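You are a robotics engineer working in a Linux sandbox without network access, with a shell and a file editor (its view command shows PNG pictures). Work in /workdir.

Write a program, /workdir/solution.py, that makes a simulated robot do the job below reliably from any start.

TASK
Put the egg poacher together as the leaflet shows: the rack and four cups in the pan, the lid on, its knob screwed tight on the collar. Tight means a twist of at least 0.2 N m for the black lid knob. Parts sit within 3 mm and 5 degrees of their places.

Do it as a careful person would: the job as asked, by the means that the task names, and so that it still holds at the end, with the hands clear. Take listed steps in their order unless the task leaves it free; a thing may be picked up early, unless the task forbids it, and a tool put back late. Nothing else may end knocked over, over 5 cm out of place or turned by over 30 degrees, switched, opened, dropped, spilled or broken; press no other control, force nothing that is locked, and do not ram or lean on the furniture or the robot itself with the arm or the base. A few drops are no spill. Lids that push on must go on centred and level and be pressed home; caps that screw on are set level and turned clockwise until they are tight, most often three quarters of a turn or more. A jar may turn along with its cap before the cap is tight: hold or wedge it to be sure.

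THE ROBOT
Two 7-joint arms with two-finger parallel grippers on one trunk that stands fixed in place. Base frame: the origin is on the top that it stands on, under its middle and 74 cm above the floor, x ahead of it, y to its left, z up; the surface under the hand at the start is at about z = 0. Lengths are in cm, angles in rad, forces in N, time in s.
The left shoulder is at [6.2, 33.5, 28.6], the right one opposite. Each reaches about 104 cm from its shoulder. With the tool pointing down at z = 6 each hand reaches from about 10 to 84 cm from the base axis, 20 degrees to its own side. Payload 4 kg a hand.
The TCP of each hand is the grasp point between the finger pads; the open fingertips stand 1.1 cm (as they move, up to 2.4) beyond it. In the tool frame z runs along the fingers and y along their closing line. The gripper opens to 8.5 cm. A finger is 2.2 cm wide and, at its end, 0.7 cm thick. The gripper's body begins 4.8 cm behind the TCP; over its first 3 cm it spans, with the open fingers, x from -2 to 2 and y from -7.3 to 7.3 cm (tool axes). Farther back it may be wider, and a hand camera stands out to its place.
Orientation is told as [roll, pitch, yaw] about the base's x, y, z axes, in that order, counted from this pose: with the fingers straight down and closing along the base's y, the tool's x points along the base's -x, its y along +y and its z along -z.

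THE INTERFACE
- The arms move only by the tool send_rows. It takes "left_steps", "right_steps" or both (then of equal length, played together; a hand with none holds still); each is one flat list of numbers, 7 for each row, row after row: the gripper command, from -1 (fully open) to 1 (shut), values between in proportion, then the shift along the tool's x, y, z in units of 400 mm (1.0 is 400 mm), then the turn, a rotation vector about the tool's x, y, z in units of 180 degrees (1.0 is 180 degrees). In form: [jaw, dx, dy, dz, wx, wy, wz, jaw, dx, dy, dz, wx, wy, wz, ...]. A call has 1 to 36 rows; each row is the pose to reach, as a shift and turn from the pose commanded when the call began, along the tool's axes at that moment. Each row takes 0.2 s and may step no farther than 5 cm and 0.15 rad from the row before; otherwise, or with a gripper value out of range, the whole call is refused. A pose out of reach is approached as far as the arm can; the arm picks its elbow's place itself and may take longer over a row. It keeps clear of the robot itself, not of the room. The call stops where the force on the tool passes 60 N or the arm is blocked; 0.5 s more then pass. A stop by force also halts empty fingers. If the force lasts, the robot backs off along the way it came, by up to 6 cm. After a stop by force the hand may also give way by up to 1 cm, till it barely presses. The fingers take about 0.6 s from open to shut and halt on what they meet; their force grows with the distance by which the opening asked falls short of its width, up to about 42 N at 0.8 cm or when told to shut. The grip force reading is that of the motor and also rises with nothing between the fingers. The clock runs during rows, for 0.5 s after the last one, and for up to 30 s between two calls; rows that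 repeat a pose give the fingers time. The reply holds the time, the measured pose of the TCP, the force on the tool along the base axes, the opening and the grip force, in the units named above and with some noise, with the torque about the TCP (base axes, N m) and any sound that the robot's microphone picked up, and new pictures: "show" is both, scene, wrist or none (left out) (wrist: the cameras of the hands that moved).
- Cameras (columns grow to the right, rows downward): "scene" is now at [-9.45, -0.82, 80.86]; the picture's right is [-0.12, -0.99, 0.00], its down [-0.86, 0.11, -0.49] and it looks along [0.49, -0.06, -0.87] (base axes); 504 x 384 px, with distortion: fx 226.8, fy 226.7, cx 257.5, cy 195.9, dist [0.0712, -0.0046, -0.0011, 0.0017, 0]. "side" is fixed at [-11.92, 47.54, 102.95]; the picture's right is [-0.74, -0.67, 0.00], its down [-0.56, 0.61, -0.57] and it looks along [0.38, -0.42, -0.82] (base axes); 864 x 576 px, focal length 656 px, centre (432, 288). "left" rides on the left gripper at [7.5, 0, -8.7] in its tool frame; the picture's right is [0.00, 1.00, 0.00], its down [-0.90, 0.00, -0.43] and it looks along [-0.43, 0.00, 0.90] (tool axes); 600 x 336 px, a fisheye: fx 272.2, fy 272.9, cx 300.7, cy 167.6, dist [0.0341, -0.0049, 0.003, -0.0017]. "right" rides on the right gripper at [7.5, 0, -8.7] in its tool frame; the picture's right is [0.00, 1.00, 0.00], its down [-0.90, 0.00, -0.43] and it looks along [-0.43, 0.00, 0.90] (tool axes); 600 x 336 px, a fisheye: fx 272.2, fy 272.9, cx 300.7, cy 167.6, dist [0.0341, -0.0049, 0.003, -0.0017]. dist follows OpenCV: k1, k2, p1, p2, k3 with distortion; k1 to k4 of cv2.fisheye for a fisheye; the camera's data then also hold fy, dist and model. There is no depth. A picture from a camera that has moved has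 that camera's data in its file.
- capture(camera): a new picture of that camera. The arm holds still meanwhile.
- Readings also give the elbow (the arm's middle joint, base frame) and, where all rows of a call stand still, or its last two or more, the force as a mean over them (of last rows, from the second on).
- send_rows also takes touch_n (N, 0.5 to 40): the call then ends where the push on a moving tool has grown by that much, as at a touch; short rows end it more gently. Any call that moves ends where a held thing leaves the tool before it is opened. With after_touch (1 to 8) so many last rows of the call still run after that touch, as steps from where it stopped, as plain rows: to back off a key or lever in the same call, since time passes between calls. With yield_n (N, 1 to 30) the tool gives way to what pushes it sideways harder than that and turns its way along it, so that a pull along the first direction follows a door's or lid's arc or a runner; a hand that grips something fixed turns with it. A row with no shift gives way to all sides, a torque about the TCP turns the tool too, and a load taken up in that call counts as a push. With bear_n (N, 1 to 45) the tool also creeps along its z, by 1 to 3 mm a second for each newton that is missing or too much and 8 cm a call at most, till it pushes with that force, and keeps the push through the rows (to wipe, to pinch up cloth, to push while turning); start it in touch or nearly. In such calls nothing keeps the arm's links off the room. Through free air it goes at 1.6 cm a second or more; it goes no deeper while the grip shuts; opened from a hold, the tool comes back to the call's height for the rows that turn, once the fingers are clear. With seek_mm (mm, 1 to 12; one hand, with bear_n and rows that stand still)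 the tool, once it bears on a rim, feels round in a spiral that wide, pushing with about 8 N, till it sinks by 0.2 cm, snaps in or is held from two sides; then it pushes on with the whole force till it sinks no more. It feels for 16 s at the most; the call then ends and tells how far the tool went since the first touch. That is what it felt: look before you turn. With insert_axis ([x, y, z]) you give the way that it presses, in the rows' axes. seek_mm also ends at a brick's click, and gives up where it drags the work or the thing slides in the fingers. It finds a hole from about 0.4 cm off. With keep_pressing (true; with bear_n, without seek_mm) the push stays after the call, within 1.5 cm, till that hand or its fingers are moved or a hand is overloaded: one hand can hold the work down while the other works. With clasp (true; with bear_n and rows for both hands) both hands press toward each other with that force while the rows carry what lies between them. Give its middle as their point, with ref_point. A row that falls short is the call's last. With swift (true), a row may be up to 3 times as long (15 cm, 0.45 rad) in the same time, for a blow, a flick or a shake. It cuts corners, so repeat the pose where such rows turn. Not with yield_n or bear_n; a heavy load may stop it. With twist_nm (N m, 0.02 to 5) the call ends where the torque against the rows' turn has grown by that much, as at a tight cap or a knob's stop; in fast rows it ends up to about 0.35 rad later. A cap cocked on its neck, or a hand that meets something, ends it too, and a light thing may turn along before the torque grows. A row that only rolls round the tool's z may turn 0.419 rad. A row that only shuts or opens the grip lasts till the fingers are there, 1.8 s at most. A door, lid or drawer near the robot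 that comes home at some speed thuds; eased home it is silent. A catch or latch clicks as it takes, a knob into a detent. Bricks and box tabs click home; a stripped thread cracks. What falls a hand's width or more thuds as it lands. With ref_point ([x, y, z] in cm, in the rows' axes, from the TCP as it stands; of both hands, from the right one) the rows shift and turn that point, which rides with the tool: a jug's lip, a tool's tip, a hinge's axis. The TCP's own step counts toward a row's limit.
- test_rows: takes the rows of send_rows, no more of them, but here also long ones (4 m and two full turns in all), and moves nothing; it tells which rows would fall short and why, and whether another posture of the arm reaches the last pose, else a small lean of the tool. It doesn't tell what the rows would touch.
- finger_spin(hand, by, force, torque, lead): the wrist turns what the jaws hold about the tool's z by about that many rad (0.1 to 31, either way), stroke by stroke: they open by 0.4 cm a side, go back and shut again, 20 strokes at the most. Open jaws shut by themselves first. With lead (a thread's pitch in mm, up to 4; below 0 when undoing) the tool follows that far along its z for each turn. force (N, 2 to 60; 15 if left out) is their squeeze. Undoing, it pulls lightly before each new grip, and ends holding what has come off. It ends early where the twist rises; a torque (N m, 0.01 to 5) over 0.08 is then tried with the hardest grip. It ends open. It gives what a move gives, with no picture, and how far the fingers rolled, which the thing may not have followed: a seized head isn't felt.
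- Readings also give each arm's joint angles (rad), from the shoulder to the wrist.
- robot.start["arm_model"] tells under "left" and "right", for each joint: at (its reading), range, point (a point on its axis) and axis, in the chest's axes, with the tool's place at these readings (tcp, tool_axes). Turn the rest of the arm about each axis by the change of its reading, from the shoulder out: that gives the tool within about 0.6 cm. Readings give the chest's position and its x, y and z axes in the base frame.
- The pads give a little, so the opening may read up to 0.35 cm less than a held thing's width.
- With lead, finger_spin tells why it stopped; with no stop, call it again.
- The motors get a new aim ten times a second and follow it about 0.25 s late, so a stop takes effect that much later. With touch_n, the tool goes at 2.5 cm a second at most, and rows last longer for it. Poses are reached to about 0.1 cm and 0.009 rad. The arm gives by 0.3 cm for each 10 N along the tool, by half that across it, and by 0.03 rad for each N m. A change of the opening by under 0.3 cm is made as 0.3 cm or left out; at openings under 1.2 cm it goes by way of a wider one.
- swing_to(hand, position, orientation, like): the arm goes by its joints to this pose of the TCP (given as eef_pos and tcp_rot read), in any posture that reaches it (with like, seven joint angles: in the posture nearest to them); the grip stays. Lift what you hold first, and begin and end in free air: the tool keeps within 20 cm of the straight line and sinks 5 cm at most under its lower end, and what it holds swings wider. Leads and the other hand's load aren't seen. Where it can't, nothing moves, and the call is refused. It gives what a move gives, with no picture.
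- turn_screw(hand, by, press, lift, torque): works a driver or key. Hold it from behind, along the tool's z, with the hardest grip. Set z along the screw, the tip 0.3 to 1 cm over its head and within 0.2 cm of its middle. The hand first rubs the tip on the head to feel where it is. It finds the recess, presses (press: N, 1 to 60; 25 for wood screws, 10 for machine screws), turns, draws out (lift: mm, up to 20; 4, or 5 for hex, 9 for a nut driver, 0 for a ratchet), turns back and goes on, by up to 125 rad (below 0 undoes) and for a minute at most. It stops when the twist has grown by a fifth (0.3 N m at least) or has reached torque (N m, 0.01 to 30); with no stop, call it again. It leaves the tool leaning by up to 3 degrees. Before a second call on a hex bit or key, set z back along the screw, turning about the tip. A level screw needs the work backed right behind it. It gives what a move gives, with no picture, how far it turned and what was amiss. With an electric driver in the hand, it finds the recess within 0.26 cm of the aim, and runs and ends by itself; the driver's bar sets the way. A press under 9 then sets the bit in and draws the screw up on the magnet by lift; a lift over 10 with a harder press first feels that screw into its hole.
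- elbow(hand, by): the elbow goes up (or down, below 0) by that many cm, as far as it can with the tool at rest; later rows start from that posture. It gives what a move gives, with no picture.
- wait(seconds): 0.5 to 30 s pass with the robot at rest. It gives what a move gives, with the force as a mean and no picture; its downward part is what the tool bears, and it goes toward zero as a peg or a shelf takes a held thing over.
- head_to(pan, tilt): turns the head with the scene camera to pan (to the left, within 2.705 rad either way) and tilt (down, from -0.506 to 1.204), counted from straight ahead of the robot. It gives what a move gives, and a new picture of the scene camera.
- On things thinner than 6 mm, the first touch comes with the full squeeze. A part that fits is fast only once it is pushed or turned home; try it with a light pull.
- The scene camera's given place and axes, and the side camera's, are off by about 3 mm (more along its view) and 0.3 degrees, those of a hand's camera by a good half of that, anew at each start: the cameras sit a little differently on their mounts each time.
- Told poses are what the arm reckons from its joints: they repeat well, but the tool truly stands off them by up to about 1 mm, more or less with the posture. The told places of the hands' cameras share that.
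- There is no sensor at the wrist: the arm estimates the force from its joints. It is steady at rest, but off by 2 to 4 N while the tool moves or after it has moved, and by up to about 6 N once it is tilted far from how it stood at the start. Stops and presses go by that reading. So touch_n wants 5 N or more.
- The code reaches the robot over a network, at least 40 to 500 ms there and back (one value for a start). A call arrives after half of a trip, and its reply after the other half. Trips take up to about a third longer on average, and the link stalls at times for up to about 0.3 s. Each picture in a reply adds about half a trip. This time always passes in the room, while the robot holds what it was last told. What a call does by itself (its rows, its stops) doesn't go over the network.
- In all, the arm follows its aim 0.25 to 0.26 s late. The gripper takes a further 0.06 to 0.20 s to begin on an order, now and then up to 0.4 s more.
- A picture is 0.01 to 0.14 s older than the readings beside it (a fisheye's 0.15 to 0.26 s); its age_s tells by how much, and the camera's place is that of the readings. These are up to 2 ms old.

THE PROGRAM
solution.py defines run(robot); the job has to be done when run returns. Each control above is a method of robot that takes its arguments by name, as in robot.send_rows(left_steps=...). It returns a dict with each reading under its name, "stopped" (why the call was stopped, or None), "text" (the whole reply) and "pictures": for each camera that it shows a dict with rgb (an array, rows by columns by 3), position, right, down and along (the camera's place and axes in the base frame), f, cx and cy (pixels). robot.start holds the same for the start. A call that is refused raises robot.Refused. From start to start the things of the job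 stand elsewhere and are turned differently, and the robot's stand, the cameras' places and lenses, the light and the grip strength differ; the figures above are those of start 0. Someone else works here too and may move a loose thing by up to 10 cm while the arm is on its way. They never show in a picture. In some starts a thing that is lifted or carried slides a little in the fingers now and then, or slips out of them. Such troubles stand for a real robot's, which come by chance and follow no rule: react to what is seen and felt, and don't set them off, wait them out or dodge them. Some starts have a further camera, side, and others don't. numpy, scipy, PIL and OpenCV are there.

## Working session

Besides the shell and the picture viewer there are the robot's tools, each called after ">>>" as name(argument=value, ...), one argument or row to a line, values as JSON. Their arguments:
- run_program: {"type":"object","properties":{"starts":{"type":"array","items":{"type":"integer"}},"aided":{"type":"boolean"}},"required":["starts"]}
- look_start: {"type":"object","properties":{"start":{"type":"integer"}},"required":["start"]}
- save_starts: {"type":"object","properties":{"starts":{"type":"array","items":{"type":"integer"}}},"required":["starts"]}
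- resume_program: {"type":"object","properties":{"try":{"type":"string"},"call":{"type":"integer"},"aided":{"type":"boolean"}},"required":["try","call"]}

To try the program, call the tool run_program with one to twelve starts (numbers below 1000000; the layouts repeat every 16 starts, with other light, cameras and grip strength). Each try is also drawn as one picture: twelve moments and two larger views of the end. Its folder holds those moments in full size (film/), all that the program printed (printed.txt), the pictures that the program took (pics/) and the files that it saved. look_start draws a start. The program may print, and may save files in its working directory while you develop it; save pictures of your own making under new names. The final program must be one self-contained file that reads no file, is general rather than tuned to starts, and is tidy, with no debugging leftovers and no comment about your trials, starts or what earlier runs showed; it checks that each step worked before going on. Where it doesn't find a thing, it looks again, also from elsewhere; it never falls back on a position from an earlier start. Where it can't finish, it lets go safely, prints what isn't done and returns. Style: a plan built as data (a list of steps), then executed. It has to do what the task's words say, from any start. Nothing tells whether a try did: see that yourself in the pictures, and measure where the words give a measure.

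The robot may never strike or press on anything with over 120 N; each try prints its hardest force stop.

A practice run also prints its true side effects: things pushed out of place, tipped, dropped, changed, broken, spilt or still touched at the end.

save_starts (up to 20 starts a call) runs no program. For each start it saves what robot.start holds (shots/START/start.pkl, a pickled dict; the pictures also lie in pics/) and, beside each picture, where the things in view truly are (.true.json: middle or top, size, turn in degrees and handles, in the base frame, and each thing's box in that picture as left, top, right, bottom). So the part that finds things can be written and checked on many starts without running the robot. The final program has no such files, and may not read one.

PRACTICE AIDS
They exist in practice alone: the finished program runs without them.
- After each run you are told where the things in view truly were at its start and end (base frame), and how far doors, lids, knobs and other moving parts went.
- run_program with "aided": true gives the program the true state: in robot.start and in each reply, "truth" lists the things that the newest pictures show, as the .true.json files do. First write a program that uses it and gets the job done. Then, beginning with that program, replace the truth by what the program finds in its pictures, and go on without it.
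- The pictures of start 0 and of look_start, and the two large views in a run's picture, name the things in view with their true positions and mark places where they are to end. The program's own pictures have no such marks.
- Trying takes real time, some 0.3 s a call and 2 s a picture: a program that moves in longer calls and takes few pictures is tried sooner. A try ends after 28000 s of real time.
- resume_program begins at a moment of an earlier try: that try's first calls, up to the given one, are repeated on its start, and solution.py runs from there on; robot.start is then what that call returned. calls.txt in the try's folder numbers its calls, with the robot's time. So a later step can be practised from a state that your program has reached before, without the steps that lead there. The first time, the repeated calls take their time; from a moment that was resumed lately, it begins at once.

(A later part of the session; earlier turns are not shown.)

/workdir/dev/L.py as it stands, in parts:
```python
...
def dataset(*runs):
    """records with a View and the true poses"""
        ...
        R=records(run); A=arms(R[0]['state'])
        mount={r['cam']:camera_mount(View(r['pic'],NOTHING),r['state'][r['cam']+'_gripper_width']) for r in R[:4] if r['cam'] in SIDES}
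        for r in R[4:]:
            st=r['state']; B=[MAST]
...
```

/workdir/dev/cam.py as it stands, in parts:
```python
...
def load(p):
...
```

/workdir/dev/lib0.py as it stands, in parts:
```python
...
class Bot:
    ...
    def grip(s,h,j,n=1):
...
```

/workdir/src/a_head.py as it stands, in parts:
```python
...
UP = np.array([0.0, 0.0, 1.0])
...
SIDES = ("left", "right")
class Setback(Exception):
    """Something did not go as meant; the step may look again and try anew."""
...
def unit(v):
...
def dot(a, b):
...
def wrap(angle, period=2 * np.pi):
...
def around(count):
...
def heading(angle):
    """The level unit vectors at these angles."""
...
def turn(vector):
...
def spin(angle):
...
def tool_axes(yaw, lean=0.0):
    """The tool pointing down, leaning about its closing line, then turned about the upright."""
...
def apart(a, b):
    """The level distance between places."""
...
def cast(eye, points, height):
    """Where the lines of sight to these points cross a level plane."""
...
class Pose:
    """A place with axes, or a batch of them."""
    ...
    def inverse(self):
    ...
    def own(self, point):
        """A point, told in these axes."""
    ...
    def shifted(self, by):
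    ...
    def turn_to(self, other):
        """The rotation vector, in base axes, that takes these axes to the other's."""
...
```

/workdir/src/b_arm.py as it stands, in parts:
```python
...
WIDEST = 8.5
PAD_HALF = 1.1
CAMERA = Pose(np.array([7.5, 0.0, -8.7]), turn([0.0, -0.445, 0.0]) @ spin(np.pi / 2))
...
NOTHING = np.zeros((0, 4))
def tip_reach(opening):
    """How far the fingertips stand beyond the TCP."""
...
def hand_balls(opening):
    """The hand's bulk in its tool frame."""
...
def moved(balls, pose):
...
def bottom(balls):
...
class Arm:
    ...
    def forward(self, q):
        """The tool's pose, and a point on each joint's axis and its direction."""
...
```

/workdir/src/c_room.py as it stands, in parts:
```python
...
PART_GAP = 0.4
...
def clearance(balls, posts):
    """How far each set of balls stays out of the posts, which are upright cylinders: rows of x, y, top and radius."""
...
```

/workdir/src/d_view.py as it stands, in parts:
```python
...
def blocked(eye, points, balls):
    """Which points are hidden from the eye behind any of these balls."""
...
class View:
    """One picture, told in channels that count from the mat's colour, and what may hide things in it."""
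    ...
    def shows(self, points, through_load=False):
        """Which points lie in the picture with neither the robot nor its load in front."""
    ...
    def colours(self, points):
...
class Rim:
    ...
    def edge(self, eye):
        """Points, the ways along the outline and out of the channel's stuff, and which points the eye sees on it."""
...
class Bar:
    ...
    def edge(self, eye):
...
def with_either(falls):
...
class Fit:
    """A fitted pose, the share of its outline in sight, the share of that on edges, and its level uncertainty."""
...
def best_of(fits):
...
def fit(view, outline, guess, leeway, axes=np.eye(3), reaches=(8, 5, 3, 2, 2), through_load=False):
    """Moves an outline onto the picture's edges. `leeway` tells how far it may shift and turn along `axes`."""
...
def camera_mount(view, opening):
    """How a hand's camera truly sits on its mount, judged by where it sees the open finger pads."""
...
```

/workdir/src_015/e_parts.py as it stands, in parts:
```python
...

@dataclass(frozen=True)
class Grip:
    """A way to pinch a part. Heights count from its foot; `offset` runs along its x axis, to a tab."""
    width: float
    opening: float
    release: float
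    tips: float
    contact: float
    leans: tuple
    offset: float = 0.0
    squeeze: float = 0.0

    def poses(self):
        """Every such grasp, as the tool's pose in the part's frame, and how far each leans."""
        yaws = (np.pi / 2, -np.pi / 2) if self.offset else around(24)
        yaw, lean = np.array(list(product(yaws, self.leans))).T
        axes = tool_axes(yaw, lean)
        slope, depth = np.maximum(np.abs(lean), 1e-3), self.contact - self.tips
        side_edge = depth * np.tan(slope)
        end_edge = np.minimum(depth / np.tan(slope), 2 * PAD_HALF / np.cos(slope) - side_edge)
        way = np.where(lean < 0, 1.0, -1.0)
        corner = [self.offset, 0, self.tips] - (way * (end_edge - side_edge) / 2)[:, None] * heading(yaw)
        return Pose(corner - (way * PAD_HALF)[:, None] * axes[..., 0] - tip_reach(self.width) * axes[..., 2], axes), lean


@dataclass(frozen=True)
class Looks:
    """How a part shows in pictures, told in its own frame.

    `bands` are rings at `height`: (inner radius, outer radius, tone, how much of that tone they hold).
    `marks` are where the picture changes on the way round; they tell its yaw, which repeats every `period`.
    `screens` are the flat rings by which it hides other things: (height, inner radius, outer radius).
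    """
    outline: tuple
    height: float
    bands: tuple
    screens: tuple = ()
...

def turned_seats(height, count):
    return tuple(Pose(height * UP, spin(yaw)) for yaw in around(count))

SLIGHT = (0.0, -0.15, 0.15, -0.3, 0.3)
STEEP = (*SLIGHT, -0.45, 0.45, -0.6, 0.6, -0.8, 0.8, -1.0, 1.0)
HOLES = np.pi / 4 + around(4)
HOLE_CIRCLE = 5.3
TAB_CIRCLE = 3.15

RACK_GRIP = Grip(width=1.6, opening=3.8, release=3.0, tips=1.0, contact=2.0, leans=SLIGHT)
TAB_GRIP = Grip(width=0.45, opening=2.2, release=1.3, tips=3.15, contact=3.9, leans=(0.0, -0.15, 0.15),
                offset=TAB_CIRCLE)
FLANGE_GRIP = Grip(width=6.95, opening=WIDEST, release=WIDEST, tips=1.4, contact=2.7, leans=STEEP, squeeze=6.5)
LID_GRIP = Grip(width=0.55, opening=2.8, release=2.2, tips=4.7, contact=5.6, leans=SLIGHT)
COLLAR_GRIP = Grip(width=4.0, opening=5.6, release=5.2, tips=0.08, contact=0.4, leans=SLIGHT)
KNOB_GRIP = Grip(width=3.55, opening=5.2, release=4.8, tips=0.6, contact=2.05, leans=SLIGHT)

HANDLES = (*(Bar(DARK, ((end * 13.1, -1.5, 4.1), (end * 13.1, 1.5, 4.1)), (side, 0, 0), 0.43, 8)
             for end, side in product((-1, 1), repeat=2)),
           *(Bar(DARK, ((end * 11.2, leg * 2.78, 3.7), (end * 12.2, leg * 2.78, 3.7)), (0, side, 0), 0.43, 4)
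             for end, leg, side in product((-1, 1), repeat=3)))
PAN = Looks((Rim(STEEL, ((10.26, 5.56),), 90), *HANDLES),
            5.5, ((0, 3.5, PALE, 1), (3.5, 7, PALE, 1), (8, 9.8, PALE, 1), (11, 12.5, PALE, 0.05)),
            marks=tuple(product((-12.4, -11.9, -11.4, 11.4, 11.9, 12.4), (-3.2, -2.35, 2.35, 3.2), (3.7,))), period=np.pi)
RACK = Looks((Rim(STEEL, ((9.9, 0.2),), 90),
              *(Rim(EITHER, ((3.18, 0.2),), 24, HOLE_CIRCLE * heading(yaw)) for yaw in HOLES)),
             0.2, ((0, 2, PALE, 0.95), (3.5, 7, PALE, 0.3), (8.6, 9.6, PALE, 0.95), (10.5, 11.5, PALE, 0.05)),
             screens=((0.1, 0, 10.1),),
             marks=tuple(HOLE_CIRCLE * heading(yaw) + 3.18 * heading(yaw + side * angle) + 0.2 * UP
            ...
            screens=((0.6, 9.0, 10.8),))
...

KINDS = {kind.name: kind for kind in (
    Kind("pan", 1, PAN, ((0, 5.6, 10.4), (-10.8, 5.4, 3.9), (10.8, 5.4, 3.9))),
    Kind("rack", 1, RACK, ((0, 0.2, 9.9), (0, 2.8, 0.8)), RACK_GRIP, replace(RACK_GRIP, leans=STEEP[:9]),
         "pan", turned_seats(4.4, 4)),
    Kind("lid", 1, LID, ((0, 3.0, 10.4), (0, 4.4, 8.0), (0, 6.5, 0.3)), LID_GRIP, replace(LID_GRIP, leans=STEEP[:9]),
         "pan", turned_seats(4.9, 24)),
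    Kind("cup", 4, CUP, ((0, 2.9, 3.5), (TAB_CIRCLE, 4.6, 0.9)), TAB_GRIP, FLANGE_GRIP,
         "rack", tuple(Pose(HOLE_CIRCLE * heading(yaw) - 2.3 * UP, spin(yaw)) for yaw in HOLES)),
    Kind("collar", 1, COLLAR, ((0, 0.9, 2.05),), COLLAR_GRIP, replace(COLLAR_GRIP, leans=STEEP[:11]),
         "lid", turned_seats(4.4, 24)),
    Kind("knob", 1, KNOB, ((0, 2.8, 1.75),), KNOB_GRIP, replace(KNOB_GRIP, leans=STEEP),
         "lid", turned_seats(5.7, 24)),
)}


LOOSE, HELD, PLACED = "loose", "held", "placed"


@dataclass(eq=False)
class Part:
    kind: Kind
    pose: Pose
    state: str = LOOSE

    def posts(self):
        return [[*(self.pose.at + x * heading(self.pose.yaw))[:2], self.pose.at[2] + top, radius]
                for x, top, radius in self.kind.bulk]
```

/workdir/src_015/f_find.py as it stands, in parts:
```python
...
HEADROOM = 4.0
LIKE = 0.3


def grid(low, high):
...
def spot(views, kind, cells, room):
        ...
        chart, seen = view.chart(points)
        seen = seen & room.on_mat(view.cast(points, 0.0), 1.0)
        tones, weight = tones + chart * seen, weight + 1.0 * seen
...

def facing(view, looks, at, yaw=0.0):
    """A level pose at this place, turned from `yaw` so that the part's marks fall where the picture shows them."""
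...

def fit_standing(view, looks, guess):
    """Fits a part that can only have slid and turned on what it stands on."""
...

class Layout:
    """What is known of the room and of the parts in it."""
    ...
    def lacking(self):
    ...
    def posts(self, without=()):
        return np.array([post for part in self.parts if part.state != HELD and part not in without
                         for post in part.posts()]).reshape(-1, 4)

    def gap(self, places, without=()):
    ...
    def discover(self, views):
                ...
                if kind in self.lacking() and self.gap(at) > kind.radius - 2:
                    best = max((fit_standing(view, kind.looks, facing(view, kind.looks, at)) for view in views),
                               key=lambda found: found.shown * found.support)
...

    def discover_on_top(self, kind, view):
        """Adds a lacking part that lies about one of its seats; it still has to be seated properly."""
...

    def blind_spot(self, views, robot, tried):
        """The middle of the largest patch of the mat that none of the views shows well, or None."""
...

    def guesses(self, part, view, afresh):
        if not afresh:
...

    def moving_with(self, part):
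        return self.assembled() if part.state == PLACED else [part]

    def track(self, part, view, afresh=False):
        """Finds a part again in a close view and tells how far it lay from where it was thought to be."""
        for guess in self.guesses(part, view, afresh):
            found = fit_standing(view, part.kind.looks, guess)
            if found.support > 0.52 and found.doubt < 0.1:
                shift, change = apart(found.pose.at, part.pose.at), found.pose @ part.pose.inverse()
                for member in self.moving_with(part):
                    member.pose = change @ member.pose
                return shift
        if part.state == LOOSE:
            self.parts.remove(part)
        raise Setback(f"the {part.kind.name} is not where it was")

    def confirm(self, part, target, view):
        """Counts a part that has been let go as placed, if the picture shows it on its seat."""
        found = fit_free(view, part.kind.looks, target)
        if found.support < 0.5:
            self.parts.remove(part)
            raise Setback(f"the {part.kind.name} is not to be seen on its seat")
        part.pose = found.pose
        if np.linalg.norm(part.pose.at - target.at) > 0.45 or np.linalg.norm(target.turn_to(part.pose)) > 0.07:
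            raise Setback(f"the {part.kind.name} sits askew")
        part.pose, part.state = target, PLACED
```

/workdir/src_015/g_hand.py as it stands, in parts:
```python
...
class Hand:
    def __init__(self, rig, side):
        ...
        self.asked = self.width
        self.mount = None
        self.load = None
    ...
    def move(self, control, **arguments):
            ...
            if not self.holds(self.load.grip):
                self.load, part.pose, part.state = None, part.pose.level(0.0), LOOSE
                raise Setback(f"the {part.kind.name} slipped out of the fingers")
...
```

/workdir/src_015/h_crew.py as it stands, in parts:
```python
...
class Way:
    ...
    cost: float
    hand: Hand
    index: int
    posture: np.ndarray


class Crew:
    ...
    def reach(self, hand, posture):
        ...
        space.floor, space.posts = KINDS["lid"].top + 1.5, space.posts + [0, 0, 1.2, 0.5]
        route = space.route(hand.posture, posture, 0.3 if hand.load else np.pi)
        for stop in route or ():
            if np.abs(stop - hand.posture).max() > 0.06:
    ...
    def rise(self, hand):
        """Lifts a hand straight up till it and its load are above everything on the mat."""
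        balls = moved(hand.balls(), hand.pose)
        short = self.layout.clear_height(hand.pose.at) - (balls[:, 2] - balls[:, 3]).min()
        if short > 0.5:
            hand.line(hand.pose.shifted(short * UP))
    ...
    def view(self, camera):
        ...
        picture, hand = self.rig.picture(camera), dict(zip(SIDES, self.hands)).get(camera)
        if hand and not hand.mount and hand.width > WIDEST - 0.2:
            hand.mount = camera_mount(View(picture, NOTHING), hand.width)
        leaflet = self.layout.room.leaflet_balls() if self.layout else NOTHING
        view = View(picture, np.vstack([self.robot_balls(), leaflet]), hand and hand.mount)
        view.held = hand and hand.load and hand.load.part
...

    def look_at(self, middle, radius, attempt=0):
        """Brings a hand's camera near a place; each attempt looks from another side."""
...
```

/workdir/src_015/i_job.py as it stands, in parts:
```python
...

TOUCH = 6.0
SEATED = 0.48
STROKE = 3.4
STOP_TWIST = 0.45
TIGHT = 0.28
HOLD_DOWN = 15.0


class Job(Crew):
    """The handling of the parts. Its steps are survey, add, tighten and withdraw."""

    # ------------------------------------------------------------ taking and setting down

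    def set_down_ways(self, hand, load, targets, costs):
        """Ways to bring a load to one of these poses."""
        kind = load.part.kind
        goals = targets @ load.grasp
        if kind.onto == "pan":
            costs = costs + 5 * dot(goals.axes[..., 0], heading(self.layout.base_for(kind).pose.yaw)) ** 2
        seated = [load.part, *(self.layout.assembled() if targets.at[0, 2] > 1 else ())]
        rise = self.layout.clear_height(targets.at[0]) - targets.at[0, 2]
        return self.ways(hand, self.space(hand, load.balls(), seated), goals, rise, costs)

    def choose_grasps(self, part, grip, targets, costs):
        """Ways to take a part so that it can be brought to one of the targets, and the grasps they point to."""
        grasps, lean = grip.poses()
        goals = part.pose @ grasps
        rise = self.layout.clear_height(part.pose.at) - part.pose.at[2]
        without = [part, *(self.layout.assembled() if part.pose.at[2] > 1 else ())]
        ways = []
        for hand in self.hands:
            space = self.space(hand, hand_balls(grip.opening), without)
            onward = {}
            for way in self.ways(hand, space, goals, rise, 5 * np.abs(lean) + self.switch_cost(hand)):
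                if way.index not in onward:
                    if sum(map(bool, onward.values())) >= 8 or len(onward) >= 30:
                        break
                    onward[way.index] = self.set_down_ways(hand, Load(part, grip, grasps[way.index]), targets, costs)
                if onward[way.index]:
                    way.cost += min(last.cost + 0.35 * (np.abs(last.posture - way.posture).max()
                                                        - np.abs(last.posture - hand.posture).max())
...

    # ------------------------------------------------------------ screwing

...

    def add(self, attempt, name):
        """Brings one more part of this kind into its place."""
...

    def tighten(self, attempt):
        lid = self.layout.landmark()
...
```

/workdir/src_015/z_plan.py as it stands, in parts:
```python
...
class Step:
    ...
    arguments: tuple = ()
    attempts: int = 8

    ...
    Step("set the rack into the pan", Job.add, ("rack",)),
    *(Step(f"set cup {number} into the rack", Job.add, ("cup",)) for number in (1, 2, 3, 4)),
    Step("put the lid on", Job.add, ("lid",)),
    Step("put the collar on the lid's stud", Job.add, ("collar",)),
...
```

```bash
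cd /workdir && cat > /tmp/ed.py <<'EOF'
def sub(path, old, new, count=1):
    path='/workdir/src/'+path
    s = open(path).read()
    assert s.count(old) == count, (path, old[:60], s.count(old))
    open(path, 'w').write(s.replace(old, new))
def between(path, a, b, new):
    """replace from the start of a up to (not including) b; b=None: to the end"""
    path='/workdir/src/'+path
    s = open(path).read()
    assert s.count(a) == 1, (path, a, s.count(a))
    i = s.index(a); j = len(s) if b is None else s.index(b, i + 1)
    open(path, 'w').write(s[:i] + new + s[j:])
EOF
cp /tmp/ed.py dev/ed.py; cd dev; python3 - <<'EOF'
from ed import *
between('e_parts.py', '@dataclass(frozen=True)\nclass Grip:', '@dataclass(frozen=True)\nclass Looks:', '''@dataclass(frozen=True)
class Grip:
    """A way to pinch a part at `contact` above its foot, with the fingertips `depth` below that.

    It goes across the part's middle, or with an `offset` round a wall that stands on these `sides` of it.
    """
    width: float
    opening: float
    release: float
    contact: float
    depth: float
    leans: tuple
    offset: float = 0.0
    sides: tuple = tuple(around(24)[:12])
    slant: float = 0.0
    squeeze: float = 0.0

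    def frames(self):
        """The places of contact in the part's frame, each with its y axis along the closing line."""
        side, flip = np.array(list(product(self.sides, (np.pi / 2, -np.pi / 2)))).T
        axes = spin(side) @ turn([0.0, self.slant, 0.0]) @ spin(flip)
        return Pose(self.offset * heading(side) + self.contact * UP, axes)

    def tools(self, depth):
        """The tool's pose in such a frame for each lean, with the contact in the middle of the pads."""
        lean = np.array(self.leans)
        axes, slope = tool_axes(0 * lean, lean), np.maximum(np.abs(lean), 1e-3)
        side_edge = depth * np.tan(slope)
        end_edge = np.minimum(depth / np.tan(slope), 2 * PAD_HALF / np.cos(slope) - side_edge)
        way = np.where(lean < 0, 1.0, -1.0)[:, None]
        corner = -depth * UP - way * np.outer((end_edge - side_edge) / 2, [1, 0, 0])
        return Pose(corner - way * PAD_HALF * axes[..., 0] - tip_reach(self.width) * axes[..., 2], axes)


''')
between('e_parts.py', '@dataclass(frozen=True)\nclass Kind:', 'def turned_seats', '''@dataclass(frozen=True)
class Kind:
    """A kind of part. Its bulk is told as upright cylinders: (x, top, radius), in its own frame.

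    It is seated with `grip`. The `rough_grips` only serve to set it down where and how that grip can take it.
    """
    name: str
    count: int
    looks: Looks
    bulk: tuple
    grip: Grip = None
    rough_grips: tuple = ()
    onto: str = None
    seats: tuple = ()
    topples: bool = False

    @property
    def radius(self):
        return self.bulk[0][2]

    @property
    def top(self):
        return max(top for _, top, _ in self.bulk)

    def balls(self):
        size = min(self.radius / 2, 1.4)
        ring = (self.radius - size + 0.2) * heading(around(int(2 + 2.2 * self.radius))) + size * UP
        return np.c_[ring, np.full(len(ring), size)]

    def dip(self, tilt):
        """How far it reaches below the middle of its foot when it is tilted so."""
        corners = (*self.looks.outline[0].corners, (0, 0))
        return np.max([radius * np.sin(tilt) - height * np.cos(tilt) for radius, height in corners], axis=0)


''')
between('e_parts.py', 'SLIGHT = ', 'HANDLES = ', '''SLIGHT = (0.0, -0.15, 0.15, -0.3, 0.3)
STEEP = (*SLIGHT, -0.45, 0.45, -0.6, 0.6, -0.75, 0.75, -0.87, 0.9, 1.02)
HOLES = np.pi / 4 + around(4)
HOLE_CIRCLE = 5.3
TAB_CIRCLE = 3.15

RACK_GRIP = Grip(width=1.6, opening=3.8, release=3.0, contact=2.0, depth=1.0, leans=SLIGHT)
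LID_GRIP = Grip(width=0.55, opening=2.8, release=2.2, contact=5.6, depth=0.9, leans=SLIGHT)
COLLAR_GRIP = Grip(width=4.0, opening=5.6, release=5.2, contact=0.4, depth=0.32, leans=SLIGHT)
KNOB_GRIP = Grip(width=3.55, opening=5.2, release=4.8, contact=2.05, depth=1.45, leans=SLIGHT)
TAB_GRIP = Grip(width=0.45, opening=2.2, release=1.3, contact=3.9, depth=0.75, leans=SLIGHT[:3],
                offset=TAB_CIRCLE, sides=(0.0,))
WALL_GRIP = Grip(width=0.75, opening=2.4, release=2.0, contact=2.75, depth=0.9, leans=SLIGHT,
                 offset=3.05, sides=tuple(around(8)[1:]), slant=0.26)
FLANGE_GRIP = Grip(width=6.65, opening=WIDEST, release=WIDEST, contact=2.75, depth=1.3, leans=STEEP, squeeze=6.0)
CUP_GRIPS = (FLANGE_GRIP, WALL_GRIP, replace(TAB_GRIP, contact=4.2, depth=0.5, leans=SLIGHT))

''')
between('e_parts.py', 'KINDS = {', None, '''KINDS = {kind.name: kind for kind in (
    Kind("pan", 1, PAN, ((0, 5.6, 10.4), (-10.8, 5.4, 3.9), (10.8, 5.4, 3.9))),
    Kind("rack", 1, RACK, ((0, 0.2, 9.9), (0, 2.8, 0.8)), RACK_GRIP, (replace(RACK_GRIP, leans=STEEP[:9]),),
         "pan", turned_seats(4.4, 4)),
    Kind("lid", 1, LID, ((0, 3.0, 10.4), (0, 4.4, 8.0), (0, 6.5, 0.3)), LID_GRIP, (replace(LID_GRIP, leans=STEEP[:9]),),
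         "pan", turned_seats(4.9, 24)),
    Kind("cup", 4, CUP, ((0, 2.9, 3.5), (TAB_CIRCLE, 4.6, 0.9)), TAB_GRIP, CUP_GRIPS,
         "rack", tuple(Pose(HOLE_CIRCLE * heading(yaw) - 2.3 * UP, spin(yaw)) for yaw in HOLES), topples=True),
    Kind("collar", 1, COLLAR, ((0, 0.9, 2.05),), COLLAR_GRIP, (replace(COLLAR_GRIP, leans=STEEP[:11]),),
         "lid", turned_seats(4.4, 24)),
    Kind("knob", 1, KNOB, ((0, 2.8, 1.75),), KNOB_GRIP, (replace(KNOB_GRIP, leans=STEEP),),
         "lid", turned_seats(5.7, 24), topples=True),
)}

# A loose part stands upright on the mat. Of a stray one it is only known where it was last.
LOOSE, STRAY, HELD, PLACED = "loose", "stray", "held", "placed"
TOPPLED = 0.7


@dataclass(eq=False)
class Part:
    kind: Kind
    pose: Pose
    state: str = LOOSE

    @property
    def middle(self):
        return self.pose.place([self.kind.looks.height * UP])[0]

    def posts(self):
        tops = self.pose.place([[x, 0, top] for x, top, _ in self.kind.bulk])
        radii = np.array(self.kind.bulk)[:, 2]
        return np.c_[tops[:, :2], np.maximum(tops[:, 2], self.pose.at[2]) + radii * np.sin(self.pose.tilt), radii]

    def grasps(self, grip):
        """The tool's poses in the part's frame. A toppled part is taken across its level diameter."""
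        frames, depth = grip.frames(), grip.depth
        if self.pose.tilt > TOPPLED and not grip.offset:
            level = Pose(self.pose.place([grip.contact * UP] * 2), spin(self.pose.slope + np.array([0, np.pi])))
            frames = self.pose.inverse() @ level
            depth = min(depth, grip.contact * np.cos(self.pose.tilt) + self.kind.dip(self.pose.tilt) - 0.15)
        tools = grip.tools(depth)
        frame, tool = np.indices((len(frames.at), len(tools.at))).reshape(2, -1)
        return frames[frame] @ tools[tool]
''')

# ---------------- f_find
sub('f_find.py', 'view.cast(points, 0.0)', 'cast(view.eye.at, points, 0.0)')
between('f_find.py', 'def facing(', 'def fit_standing', '''def facing(views, looks, pose):
    """The pose, turned about its own axis so that the part's marks fall where the pictures show them."""
    if not looks.marks:
        return pose
    turns = spin(np.arange(-looks.period / 2, looks.period / 2, 0.04))
    marks, merit = np.array(looks.marks) @ turns.swapaxes(1, 2), 0
    for view in views:
        flat = cast(pose.own(view.eye.at), marks, marks[..., 2].min())
        before, after = (pose.place(flat + way * unit(np.cross(UP, flat))) for way in (-0.14, 0.14))
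        seen = view.shows(before) & view.shows(after)
        change = np.minimum(np.linalg.norm(view.colours(after) - view.colours(before), axis=-1), 0.3) * seen
        merit = merit + change.sum(1) / (seen.sum(1) + 0.3 * seen.shape[1])
    return Pose(pose.at, pose.axes @ turns[merit.argmax()])


''')
sub('f_find.py', 'class Layout:', '''def contrast(views, looks, poses, blur):
    """For each of many poses, how much of the outline has an edge of the right kind no farther off than `blur`."""
    total = 0
    for view in views:
        hits, count = 0, 0
        for rim in looks.outline:
            points, _, out, outmost = replace(rim, count=rim.count // 3).edge(poses.own(view.eye.at))
            inside, outside = (view.colours(poses.place(points + way * blur * out)) for way in (-1, 1))
            fall = with_either(inside - outside)[..., rim.channel]
            hits, count = hits + (outmost * fall / (np.abs(fall) + 0.4)).sum(1), count + outmost.sum(1)
        total = total + hits / count
    return total / len(views)


class Layout:''')
sub('f_find.py', '''        return np.array([post for part in self.parts if part.state != HELD and part not in without
                         for post in part.posts()]).reshape(-1, 4)
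''', '''        return np.vstack([NOTHING, *(part.posts() for part in self.parts if part.state != HELD and part not in without)])
''')
sub('f_find.py', 'fit_standing(view, kind.looks, facing(view, kind.looks, at)) for view in views', 'fit_standing(view, kind.looks, facing([view], kind.looks, Pose(at))) for view in views')
between('f_find.py', '    def discover_on_top', '    def blind_spot', '')
between('f_find.py', '    def guesses(', None, '''    def moving_with(self, part):
        return self.assembled() if part.state == PLACED else [part]

    def guesses(self, part, view, afresh):
        if not afresh:
            yield part.pose
        root = self.moving_with(part)[0]
        places = spot([view], root.kind, grid(root.pose.at - 26, root.pose.at + 26), self.room)[0]
        places = places[(apart(places, root.pose.at) < 14) & (self.gap(places, self.moving_with(part)) > 0)]
        for at in [*sorted(places[:4], key=lambda at: apart(at, root.pose.at)), *[root.pose.at] * afresh]:
            yield facing([view], root.kind.looks, Pose(at, root.pose.axes)) @ root.pose.inverse() @ part.pose

    def track(self, part, view, afresh=False):
        """Finds a part again in a close view and tells how far it lay from where it was thought to be."""
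        for guess in self.guesses(part, view, afresh):
            found = fit_standing(view, part.kind.looks, guess)
            if found.support > 0.52 and found.doubt < 0.1:
                shift, change = apart(found.pose.at, part.pose.at), found.pose @ part.pose.inverse()
                for member in self.moving_with(part):
                    member.pose = change @ member.pose
                return shift
        if part.state == LOOSE:
            part.state = STRAY
        raise Setback(f"the {part.kind.name} is not where it was")

    def confirm(self, part, target, view):
        """Counts a part as placed if the picture shows it on its seat, else as stray."""
        found = fit_free(view, part.kind.looks, target)
        part.pose, part.state = target, STRAY
        if found.support < 0.5:
            raise Setback(f"the {part.kind.name} is not to be seen on its seat")
        if np.linalg.norm(found.pose.at - target.at) > 0.45 or np.linalg.norm(target.turn_to(found.pose)) > 0.07:
            raise Setback(f"the {part.kind.name} sits askew")
        part.state = PLACED

    def resting(self, part, middles, axes):
        """Poses about these middles, raised out of the mat or let down onto what could hold them up."""
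        kind, posts = part.kind, self.posts([part])
        poses = Pose(middles - kind.looks.height * axes[..., 2], axes)
        under = apart(middles[:, None], posts) < posts[:, 3] + kind.radius
        low = poses.at[:, 2] - kind.dip(poses.tilt)
        return poses.shifted(np.outer(np.clip(low, 0, (under * posts[:, 2]).max(1)) - low, UP))

    def locate(self, part, place, views):
        """Finds how a stray part lies near a place: tries poses at random, and jostles the best ones ever less."""
        kind, random, count = part.kind, np.random.default_rng(0), 4000
        steepest = np.pi if kind.topples else TOPPLED

        def rated(middles, axes, blur):
            poses = self.resting(part, middles, axes)
            middles = poses.at + kind.looks.height * axes[..., 2]
            possible = poses.tilt <= steepest
            for twin in self.known(kind, LOOSE, PLACED):
                possible &= np.linalg.norm(middles - twin.middle, axis=1) > 0.9
            return middles, axes, possible * (contrast(views, kind.looks, poses, blur) - 0.01 * poses.tilt)

        def scattered():
            tilt = np.arccos(random.uniform(np.cos(steepest), 1, count)) * (random.random(count) > 0.25)
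            axes = turn(tilt[:, None] * heading(random.uniform(0, 7, count))) @ spin(random.uniform(0, 7, count))
            return place * [1, 1, 0] + random.uniform([-HUNT, -HUNT, 0], [HUNT, HUNT, 11], (count, 3)), axes

        middles, axes, merit = map(np.concatenate, zip(*(rated(*scattered(), 0.7) for _ in range(16))))
        for blur in np.geomspace(0.7, 0.07, 18):
            keep = np.argsort(-merit)[:round(600 * blur ** 1.5)]
            size = np.tile([0, 0.25, 0.5, 0.5, 1, 1, 1, 1.5, 2, 3], len(keep))[:, None] * blur / 2
            shift, twist = random.normal(0, size, (2, len(size), 3))
            middles, axes, merit = rated(np.repeat(middles[keep], 10, 0) + shift,
                                         turn(twist / kind.radius) @ np.repeat(axes[keep], 10, 0), blur)
            best = 10 * np.arange(len(keep)) + merit.reshape(-1, 10).argmax(1)
            middles, axes, merit = middles[best], axes[best], merit[best]
        pose = facing(views, kind.looks, self.resting(part, middles, axes)[merit.argmax()])
        return Fit(pose, support=np.mean([fit(view, kind.looks.outline, pose, [0.02] * 3 + [0] * 3, reaches=(2,)).support
                                          for view in views]))
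''')
sub('f_find.py', 'LIKE = 0.3\n', 'LIKE = 0.3\nHUNT = 10.0\n')

# ---------------- g_hand
sub('g_hand.py', 'self.mount = None', 'self.mount = Fit(Pose(np.zeros(3)), support=0.65)')
sub('g_hand.py', 'self.load, part.pose, part.state = None, part.pose.level(0.0), LOOSE', 'self.load, part.pose, part.state = None, part.pose.level(0.0), STRAY')

# ---------------- h_crew
sub('h_crew.py', '''    hand: Hand
    index: int
    posture: np.ndarray
''', '''    hand: Hand
    index: int
    posture: np.ndarray
    load: Load = None
''')
sub('h_crew.py', '''        route = space.route(hand.posture, posture, 0.3 if hand.load else np.pi)
''', '''        upward = hand.arm.forward(np.array([hand.posture, posture]))[0].axes[:, 2]
        sway = 0.3 + np.arccos(min(dot(*upward), 1.0)) if hand.load else np.pi
        route = space.route(hand.posture, posture, sway)
''')
sub('h_crew.py', '''        balls = moved(hand.balls(), hand.pose)
        short = self.layout.clear_height(hand.pose.at) - (balls[:, 2] - balls[:, 3]).min()
''', '''        short = self.layout.clear_height(hand.pose.at) - bottom(moved(hand.balls(), hand.pose))
''')
sub('h_crew.py', '''        if hand and not hand.mount and hand.width > WIDEST - 0.2:
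            hand.mount = camera_mount(View(picture, NOTHING), hand.width)
''', '''        if hand and hand.mount.support < 0.97 and hand.width > WIDEST - 0.2:
            hand.mount = best_of([hand.mount, camera_mount(View(picture, NOTHING), hand.width)])
''')
sub('h_crew.py', 'hand and hand.mount)', 'hand and hand.mount.pose)')
between('h_crew.py', '    def look_at(', None, '''    def look_at(self, middle, radius, side=None):
        """Brings a hand's camera near a place: steeply above it, or slanting from the side given."""
        yaw, lean = np.array(list(product(around(12), (0.0, -0.3, -0.6, 0.3)))).T
        axes = tool_axes(yaw, lean)
        eyes = middle - (19 + 1.3 * radius) * axes @ CAMERA.axes @ unit(np.array([0.0, -0.12, 1.0]))
        goals = Pose(eyes - axes @ CAMERA.at, axes)
        costs = 1.5 * np.abs(lean) if side is None else 2.5 * np.abs(lean + 0.3) + 2.5 * np.abs(wrap(yaw - side))
        rim, ways = middle + min(radius, 4) * heading(around(8)), []
        for hand in self.hands:
            space = self.space(hand, hand_balls(WIDEST))
            space.floor = KINDS["lid"].top + 2.5
            hidden = [blocked(eye, rim, np.vstack([space.robot, hand.arm.base])).mean() for eye in eyes]
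            ways += self.ways(hand, space, goals, 0.0, costs + 8 * np.array(hidden) + self.switch_cost(hand))
        return self.view(self.go(ways).hand.side)

    def inspect(self, part, attempt):
        """Takes a close look at a part to learn just where it lies; each attempt looks from another side."""
        view = self.look_at(part.middle, part.kind.radius, 2.4 * attempt if attempt else None)
        self.layout.track(part, view, afresh=True)
        return view

    def overviews(self):
        """Views of the whole mat, and then ever more of them: one for each place that was hidden."""
        self.park_both()
        views, tried = [self.view(camera) for camera in self.rig.cameras], []
        while len(tried) < 7:
            yield views
            tried.append(self.layout.blind_spot(views, self.robot_balls(), tried))
            if tried[-1] is None:
                return
            with suppress(Setback):
                views.append(self.look_at(tried[-1], 7.0))

    def search(self):
        """Looks for the parts that are lacking."""
        for views in self.overviews():
            self.layout.discover(views)
            if not self.layout.lacking():
                return

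    def haunts(self, part):
        """Where a stray part may lie: where it was last, wherever the mat looks like it, and on the poacher."""
        yield part.pose.at
        for views in self.overviews():
            places = spot(views, part.kind, self.layout.cells(), self.layout.room)[0]
            yield from places[self.layout.gap(places, [part]) > -1][:2]
            yield self.layout.landmark().pose.at

    def hunt(self, part, attempt):
        """Finds a stray part, however it lies, by looking at one likely place after another from three sides."""
        best, tried, landmark = Fit(part.pose), [], self.layout.landmark()
        for count, place in enumerate(self.haunts(part)):
            if all(apart(place, other) > HUNT / 2 for other in tried):
                tried.append(place)
                views = [self.look_at(place * [1, 1, 0] + 4 * UP, 7.0, side) for side in around(3) + attempt]
                if apart(place, landmark.pose.at) < 2 * HUNT:
                    with suppress(Setback):
                        self.layout.track(landmark, views[0])
                best = best_of([best, self.layout.locate(part, place, views)])
            if best.support > max(0.85 - 0.15 * count, 0.45):
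                part.pose = best.pose
                if part.pose.tilt < 0.1 and part.pose.at[2] < 0.4:
                    part.pose, part.state = part.pose.level(0.0), LOOSE
                return
        raise Setback(f"the {part.kind.name} is nowhere to be seen")
''')
EOF
cat > t27.py <<'EOF'
from L import *
D=dataset('015_start63','015_start56')
for r in D:
    c=[t for k,t in r['true'] if k=='cup' and t['tilt']>10]
    if c and r['cam'] in SIDES: print(r['run'],r['n'],r['cam'],r['view'].eye.at,c[0]['centre'],c[0]['tilt'],c[0]['yaw'],c[0]['box'],bool(r['loads']))
EOF
python3 t27.py
```

```text
Traceback (most recent call last):
  File "/workdir/dev/t27.py", line 2, in <module>
    D=dataset('015_start63','015_start56')
  File "/workdir/dev/L.py", line 41, in dataset
    v=r['view']=View(r['pic'],np.vstack(B),mount.get(r['cam']) or Pose(np.zeros(3)))
                ~~~~^^^^^^^^^^^^^^^^^^^^^^^^^^^^^^^^^^^^^^^^^^^^^^^^^^^^^^^^^^^^^^^^
  File "<string>", line 398, in __init__
  File "<string>", line 85, in __matmul__
AttributeError: 'Fit' object has no attribute 'at'
```

```bash
cd /workdir/dev && python3 - <<'EOF'
s=open('L.py').read()
old=s[s.index("        mount={r['cam']"):s.index("        for r in R[4:]:")]
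s=s.replace(old,"        mount={h:best_of([camera_mount(View(r['pic'],NOTHING),r['state'][h+'_gripper_width']) for r in R if r['cam']==h and r['state'][h+'_gripper_width']>8.3][:4]).pose for h in SIDES}\n")
open('L.py','w').write(s)
from ed import *
between('i_job.py', 'TOUCH = 6.0', '    # ------------------------------------------------------------ screwing', '''TOUCH = 6.0
SEATED = 0.48
STROKE = 3.4
STOP_TWIST = 0.45
TIGHT = 0.2
HOLD_DOWN = 15.0


class Job(Crew):
    """The handling of the parts. Its steps are survey, add, check, tighten and withdraw."""

    # ------------------------------------------------------------ taking and setting down

    def set_down_ways(self, hand, load, targets, costs):
        """Ways to bring a load to one of these poses."""
        kind = load.part.kind
        goals = targets @ load.grasp
        if kind.onto == "pan":
            costs = costs + 5 * dot(goals.axes[..., 0], heading(self.layout.base_for(kind).pose.yaw)) ** 2
        seated = [load.part, *(self.layout.assembled() if targets.at[0, 2] > 1 else ())]
        rise = self.layout.clear_height(targets.at[0]) - targets.at[0, 2]
        return self.ways(hand, self.space(hand, load.balls(), seated), goals, rise, costs)

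    def pick_ways(self, hand, part, grip, attempt):
        """Ways to take a part with this grip. A stray part is taken where the fingers have the most room."""
        grasps = part.grasps(grip)
        goals, balls = part.pose @ grasps, hand_balls(grip.opening)
        crowding = np.maximum(PART_GAP - clearance(moved(balls, goals), self.layout.posts([part])), 0)
        costs = 3.5 * np.hypot(np.pi - goals.tilt, np.pi - grasps.tilt) + 6 * crowding + self.switch_cost(hand)
        costs += np.random.default_rng(attempt).uniform(0, min(attempt / 2, 2), len(costs))
        space = self.space(hand, balls, self.layout.parts if part.state == STRAY else [part])
        ways = self.ways(hand, space, goals, self.layout.clear_height(part.pose.at) - part.pose.at[2], costs)
        return [replace(way, load=Load(part, grip, grasps[way.index])) for way in ways]

    def choose(self, part, grips, attempt, targets, costs):
        """Ways to take a part so that it can then be brought to one of the targets."""
        for hand, grip in product(self.hands, grips):
            onward = {}
            for way in self.pick_ways(hand, part, grip, attempt):
                if way.index not in onward:
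                    if sum(map(bool, onward.values())) >= 8 or len(onward) >= 30:
                        break
                    onward[way.index] = self.set_down_ways(hand, way.load, targets, costs)
                if onward[way.index]:
                    way.cost += min(last.cost + 0.35 * (np.abs(last.posture - way.posture).max()
                                                        - np.abs(last.posture - hand.posture).max())
                                    for last in onward[way.index])
                    yield way

    def take(self, ways):
        """Picks a part up, with a last look from just above it."""
        way = self.go(ways)
        hand, part, grip, goal = way.hand, way.load.part, way.load.grip, way.load.part.pose @ way.load.grasp
        hand.jaws(grip.opening)
        along_pads = unit(UP - goal.axes[2, 1] * goal.axes[:, 1])
        above = part.posts()[:, 2].max() - bottom(moved(hand.balls(), goal)) + 2.5
        hand.line(goal.shifted(above * along_pads))
        if part.state == LOOSE and self.layout.track(part, self.view(hand.side)) > 1.2:
            raise Setback(f"the {part.kind.name} has been moved")
        goal, part.state = part.pose @ way.load.grasp, STRAY
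        hand.line(goal.shifted((above - 1) * along_pads))
        if hand.line(goal, stride=0.5, touch_n=TOUCH + 2) and hand.pose.at[2] > goal.at[2] + 0.3:
            raise Setback(f"the fingers met something above the {part.kind.name}")
        hand.jaws(grip.squeeze)
        if not hand.holds(grip):
            raise Setback(f"the fingers did not close on the {part.kind.name}")
        hand.load, part.state = Load(part, grip, part.pose.inverse() @ hand.pose), HELD
        hand.line(hand.pose.shifted(2 * UP), stride=0.7)
        return hand

    def gauge(self, hand):
        """Measures how the load sits in the fingers, and gives the view that this was read from."""
        view, part = self.view(hand.side), hand.load.part
        found = fit_free(view, part.kind.looks, part.pose, hand.pose.axes, through_load=True)
        if found.support > 0.5:
            part.pose, hand.load.grasp = found.pose, found.pose.inverse() @ hand.pose
        return view

    def lower(self, hand, target):
        """Lowers the load onto its target till it touches, and tells how far above the target it rests."""
        goal = target @ hand.load.grasp
        hand.line(Pose(np.array([*goal.at[:2], hand.pose.at[2]]), goal.axes))
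        self.rig.rest()
        hand.line(goal.shifted(-0.7 * UP), stride=0.25, touch_n=TOUCH)
        return hand.pose.at[2] - goal.at[2]

    def let_go(self, hand):
        load, hand.load = hand.load, None
        load.part.state = STRAY
        hand.jaws(load.grip.release)
        hand.line(hand.pose.shifted(2.5 * UP), stride=0.8)
        self.rise(hand)

    def spot_targets(self, part):
        """Poses on bare places of the mat, and their costs: upright, or as near to that as a hand can turn it."""
        spots = self.layout.free_spots(part, [hand.arm.shoulder for hand in self.hands])
        if not len(spots):
            raise Setback(f"there is no room to set the {part.kind.name} down")
        spots = spots[[0, *np.flatnonzero(apart(spots, spots[0]) > 12)[:1]]]
        tilts = [0.0, *(tilt for tilt in (0.5, 0.8, 0.95, 1.1, 1.3, 1.6) if tilt < part.pose.tilt - 0.5)]
        index, yaw, tilt = np.array(list(product(range(len(spots)), around(12), tilts))).T
        righting = np.outer(tilt - part.pose.tilt, heading(part.pose.slope + np.pi / 2))
        axes = spin(yaw) @ turn(righting) @ part.pose.axes
        middles = spots[index.astype(int)]
        return self.layout.resting(part, middles, axes), 2 * index + 8 * tilt

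    def set_aside(self, hand):
        """Sets the load down on a bare place of the mat."""
        part = hand.load.part
        targets, costs = self.spot_targets(part)
        target = targets[self.go(self.set_down_ways(hand, hand.load, targets, costs)).index]
        hand.line((target @ hand.load.grasp).shifted(2.5 * UP), stride=0.5, touch_n=TOUCH + 4)
        short = self.lower(hand, target)
        self.let_go(hand)
        if target.tilt < 0.1 and abs(short) < SEATED:
            part.pose, part.state = part.pose.level(0.0), LOOSE

    def find(self, kind, attempt):
        """A part of this kind, freshly seen. Stray ones come first, then those that lie in the open."""
        if kind in self.layout.lacking():
            self.search()
        for part in self.layout.known(kind, STRAY):
            self.hunt(part, attempt)
            return part
        feet = self.robot_balls()[self.robot_balls()[:, 2] < 3]
        loose = sorted(self.layout.known(kind, LOOSE), key=lambda part: -apart(feet, part.pose.at).min())
        if not loose:
            raise Setback(f"no {kind.name} is in sight")
        part = loose[attempt // 3 % len(loose)]
        self.inspect(part, attempt)
        return part

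    def fetch(self, kind, attempt):
        """Takes a part of this kind, first standing it in the open if no hand can take it as its seat needs."""
        for again in range(4):
            part = self.find(kind, attempt + again)
            if part.state == LOOSE:
                seats = self.layout.base_for(kind).pose @ self.layout.free_seats(kind)
                ways = list(self.choose(part, [kind.grip], attempt, seats, self.seat_costs(seats)))
                if ways:
                    hand = self.take(ways)
                    self.gauge(hand)
                    return hand
            on_poacher = apart(part.pose.at, self.layout.landmark().pose.at) < KINDS["pan"].radius + kind.radius + 1
            self.set_aside(self.take(self.choose(part, kind.rough_grips, attempt, *self.spot_targets(part))))
            if on_poacher:
                self.inspect(self.layout.landmark(), attempt)
        raise Setback(f"no hand can bring the {kind.name} to its seat")

    def seat_costs(self, seats):
        """Seats that only one arm reaches are filled first, while there is a choice of parts."""
        return -0.08 * np.max([apart(seats.at, hand.arm.shoulder) for hand in self.hands], axis=0)

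    def seat(self, hand):
        """Sets the load into its place, after a look at it and at what it goes onto."""
        part = hand.load.part
        base, seats = self.layout.base_for(part.kind), self.layout.free_seats(part.kind)
        targets = base.pose @ seats
        seat = seats[self.go(self.set_down_ways(hand, hand.load, targets, self.seat_costs(targets))).index]
        above = max(member.posts()[:, 2].max() for member in self.layout.assembled()) + 0.9
        hand.line((base.pose @ seat).level(above) @ hand.load.grasp)
        if self.layout.track(self.layout.landmark(), self.gauge(hand)) > 1.5:
            raise Setback("the pan has been moved")
        short = self.lower(hand, base.pose @ seat)
        if short > SEATED and part.kind.onto == "lid":
            hand.rows(2, bear_n=8, seek_mm=4, insert_axis=(hand.pose.axes.T @ -UP).tolist())
            short = self.lower(hand, part.pose.level((base.pose @ seat).at[2]))
        if abs(short) > SEATED:
            raise Setback(f"the {part.kind.name} came to rest {short:+.1f} cm off its seat's height")
        self.let_go(hand)
        self.layout.confirm(part, base.pose @ seat, self.view(hand.side))

''')
between('i_job.py', '    def add(self', '    def tighten(', '''    def add(self, attempt, name, count=1):
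        """Brings parts of this kind into their places till so many sit there."""
        kind = KINDS[name]
        for hand in self.hands:
            if hand.load and (hand.load.grip is not kind.grip or attempt % 3 == 0):
                self.set_aside(hand)
                self.inspect(self.layout.landmark(), attempt)
        while len(self.layout.known(kind, PLACED)) < count:
            self.seat(next((hand for hand in self.hands if hand.load), None) or self.fetch(kind, attempt))

    def check(self, attempt, name):
        """Sees to it that the parts of this kind all still sit in their places."""
        kind = KINDS[name]
        self.add(attempt, name, kind.count)
        view = self.inspect(self.layout.landmark(), attempt)
        for part in self.layout.known(kind):
            self.layout.confirm(part, part.pose, view)

''')
sub('z_plan.py', 'attempts: int = 8', 'attempts: int = 12')
sub('z_plan.py', '''Job.add, ("cup",)) for number in (1, 2, 3, 4)),
''', '''Job.add, ("cup", number)) for number in (1, 2, 3, 4)),
    Step("see that all four cups sit in the rack", Job.check, ("cup",)),
''')
EOF
python3 t27.py
```

```text
Traceback (most recent call last):
  File "/workdir/dev/t27.py", line 5, in <module>
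    if c and r['cam'] in SIDES: print(r['run'],r['n'],r['cam'],r['view'].eye.at,c[0]['centre'],c[0]['tilt'],c[0]['yaw'],c[0]['box'],bool(r['loads']))
                                                                                                                        ~~~~^^^^^^^
KeyError: 'box'
```

```bash
cd /workdir/dev && sed -i "s/c\[0\]\['box'\],//" t27.py && python3 t27.py
```

```text
015_start63 165 right [30.27  0.41 38.4 ] [20.9, 25.5, 1.5] 165 17.0 False
015_start63 168 right [14.05 18.2  29.45] [20.9, 25.5, 1.5] 165 17.0 False
015_start63 173 right [17.04 16.17 17.28] [20.9, 25.5, 1.5] 165 17.0 False
015_start63 181 right [ 36.3  -20.61  33.69] [20.9, 25.5, 1.5] 165 18.0 False
015_start63 184 right [24.14 18.2  24.72] [20.9, 25.5, 1.5] 165 18.0 False
015_start63 187 right [46.6  -4.09 38.42] [20.9, 25.5, 1.5] 165 18.0 False
015_start63 192 right [ 31.   -32.77  78.94] [20.9, 25.5, 1.5] 165 18.0 False
015_start63 194 left [31.03 32.91 78.82] [20.9, 25.5, 1.5] 165 18.0 False
015_start63 200 right [28.04 28.94 29.49] [20.9, 25.5, 1.5] 165 18.0 False
015_start63 205 left [ 27.58 -15.33  33.62] [20.9, 25.5, 1.5] 165 18.0 False
015_start63 210 right [ 31.09 -32.79  78.9 ] [20.9, 25.5, 1.5] 165 18.0 False
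015_start63 212 left [31.09 32.93 78.74] [20.9, 25.5, 1.5] 165 18.0 False
015_start63 218 right [19.52 24.24 25.95] [20.9, 25.5, 1.5] 165 18.0 False
015_start63 223 left [ 46.61 -16.02  38.36] [20.9, 25.5, 1.5] 165 18.0 False
015_start63 228 right [ 31.06 -32.82  78.95] [20.9, 25.5, 1.5] 165 18.0 False
015_start63 230 left [31.13 33.01 78.81] [20.9, 25.5, 1.5] 165 18.0 False
015_start63 236 right [28.11 19.78 29.47] [20.9, 25.5, 1.5] 165 18.0 False
015_start63 239 right [36.26 -0.31 33.74] [20.9, 25.5, 1.5] 165 18.0 False
015_start63 244 right [ 31.07 -32.77  78.94] [20.9, 25.5, 1.5] 165 18.0 False
015_start63 246 left [31.13 33.01 78.81] [20.9, 25.5, 1.5] 165 18.0 False
015_start63 252 right [20.11 31.9  24.75] [20.9, 25.5, 1.5] 165 18.0 False
015_start63 257 left [ 30.36 -20.44  38.33] [20.9, 25.5, 1.5] 165 18.0 False
015_start63 262 right [ 31.01 -32.83  78.98] [20.9, 25.5, 1.5] 165 18.0 False
015_start63 264 left [31.05 32.85 78.78] [20.9, 25.5, 1.5] 165 18.0 False
015_start63 269 left [20.16  7.69 25.47] [20.9, 25.5, 1.5] 165 18.0 False
015_start63 276 right [19.44 16.48 18.34] [20.9, 25.5, 1.5] 165 18.0 False
015_start56 113 right [29.68 10.4  38.47] [31.7, 3.7, 5.5] 29 -136.0 False
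015_start56 116 right [27.37  9.29 29.46] [31.7, 3.7, 5.5] 29 -136.0 False
015_start56 120 left [ 35.55 -10.09  33.33] [31.7, 3.7, 5.5] 29 -136.0 False
015_start56 125 right [ 31.05 -32.77  78.91] [31.7, 3.7, 5.5] 29 -136.0 False
015_start56 127 left [31.12 32.76 78.45] [31.7, 3.7, 5.5] 29 -136.0 False
015_start56 132 right [ 28.07 -45.93  17.01] [31.7, 3.7, 5.5] 29 -136.0 False
015_start56 135 right [23.52 -3.91 22.93] [31.7, 3.7, 5.5] 29 -136.0 False
015_start56 140 left [ 2.57 61.62 16.78] [31.7, 3.7, 5.5] 29 -136.0 False
015_start56 145 right [ 52.76 -40.67  22.89] [31.7, 3.7, 5.5] 29 -136.0 False
015_start56 150 right [-18.03 -27.64  17.  ] [31.7, 3.7, 5.5] 29 -136.0 False
015_start56 157 left [ 14.25 -17.49  24.38] [31.7, 3.7, 5.5] 29 -136.0 False
015_start56 162 left [ 19.34 -16.25  18.07] [31.7, 3.7, 5.5] 29 -136.0 False
015_start56 168 left [ 19.38 -16.39  15.99] [31.7, 3.7, 5.5] 29 -136.0 True
015_start56 174 left [45.88  5.61 38.15] [31.7, 3.7, 5.5] 29 -136.0 False
015_start56 177 left [29.98 -3.9  29.1 ] [31.7, 3.7, 5.5] 29 -136.0 False
015_start56 182 left [22.96 -4.2  18.01] [31.7, 3.7, 5.5] 29 -136.0 False
015_start56 188 left [22.94 -4.34 16.06] [31.7, 3.7, 5.5] 29 -136.0 True
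015_start56 193 left [37.06 10.63 22.11] [31.7, 3.7, 5.5] 29 -136.0 True
015_start56 201 left [37.25 10.54 22.87] [31.7, 3.7, 5.5] 29 -136.0 False
015_start56 204 left [31.57 11.04 27.62] [31.7, 3.7, 5.5] 29 -136.0 False
015_start56 207 left [35.74 11.64 38.08] [31.7, 3.7, 5.5] 29 -136.0 False
015_start56 210 left [31.66 12.32 31.22] [31.7, 3.7, 5.5] 29 -136.0 False
015_start56 213 left [40.03 -8.81 33.38] [31.7, 3.7, 5.5] 29 -136.0 False
015_start56 218 right [ 30.99 -32.77  78.89] [31.7, 3.7, 5.5] 29 -136.0 False
015_start56 220 left [31.19 32.79 78.47] [31.7, 3.7, 5.5] 29 -136.0 False
015_start56 225 right [ 28.03 -45.95  16.99] [31.7, 3.7, 5.5] 29 -136.0 False
015_start56 228 right [23.54 -3.88 22.85] [31.7, 3.7, 5.5] 29 -136.0 False
015_start56 233 left [ 2.6  61.57 16.84] [31.7, 3.7, 5.5] 29 -136.0 False
015_start56 238 right [ 52.75 -40.66  22.9 ] [31.7, 3.7, 5.5] 29 -136.0 False
015_start56 243 right [-18.   -27.55  17.01] [31.7, 3.7, 5.5] 29 -136.0 False
015_start56 247 right [25.55  0.35 21.5 ] [31.7, 3.7, 5.5] 29 -136.0 False
015_start56 252 right [20.96  4.19 18.35] [31.7, 3.7, 5.5] 29 -136.0 False
015_start56 258 right [20.98  4.37 16.44] [31.7, 3.7, 5.5] 29 -136.0 True
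```

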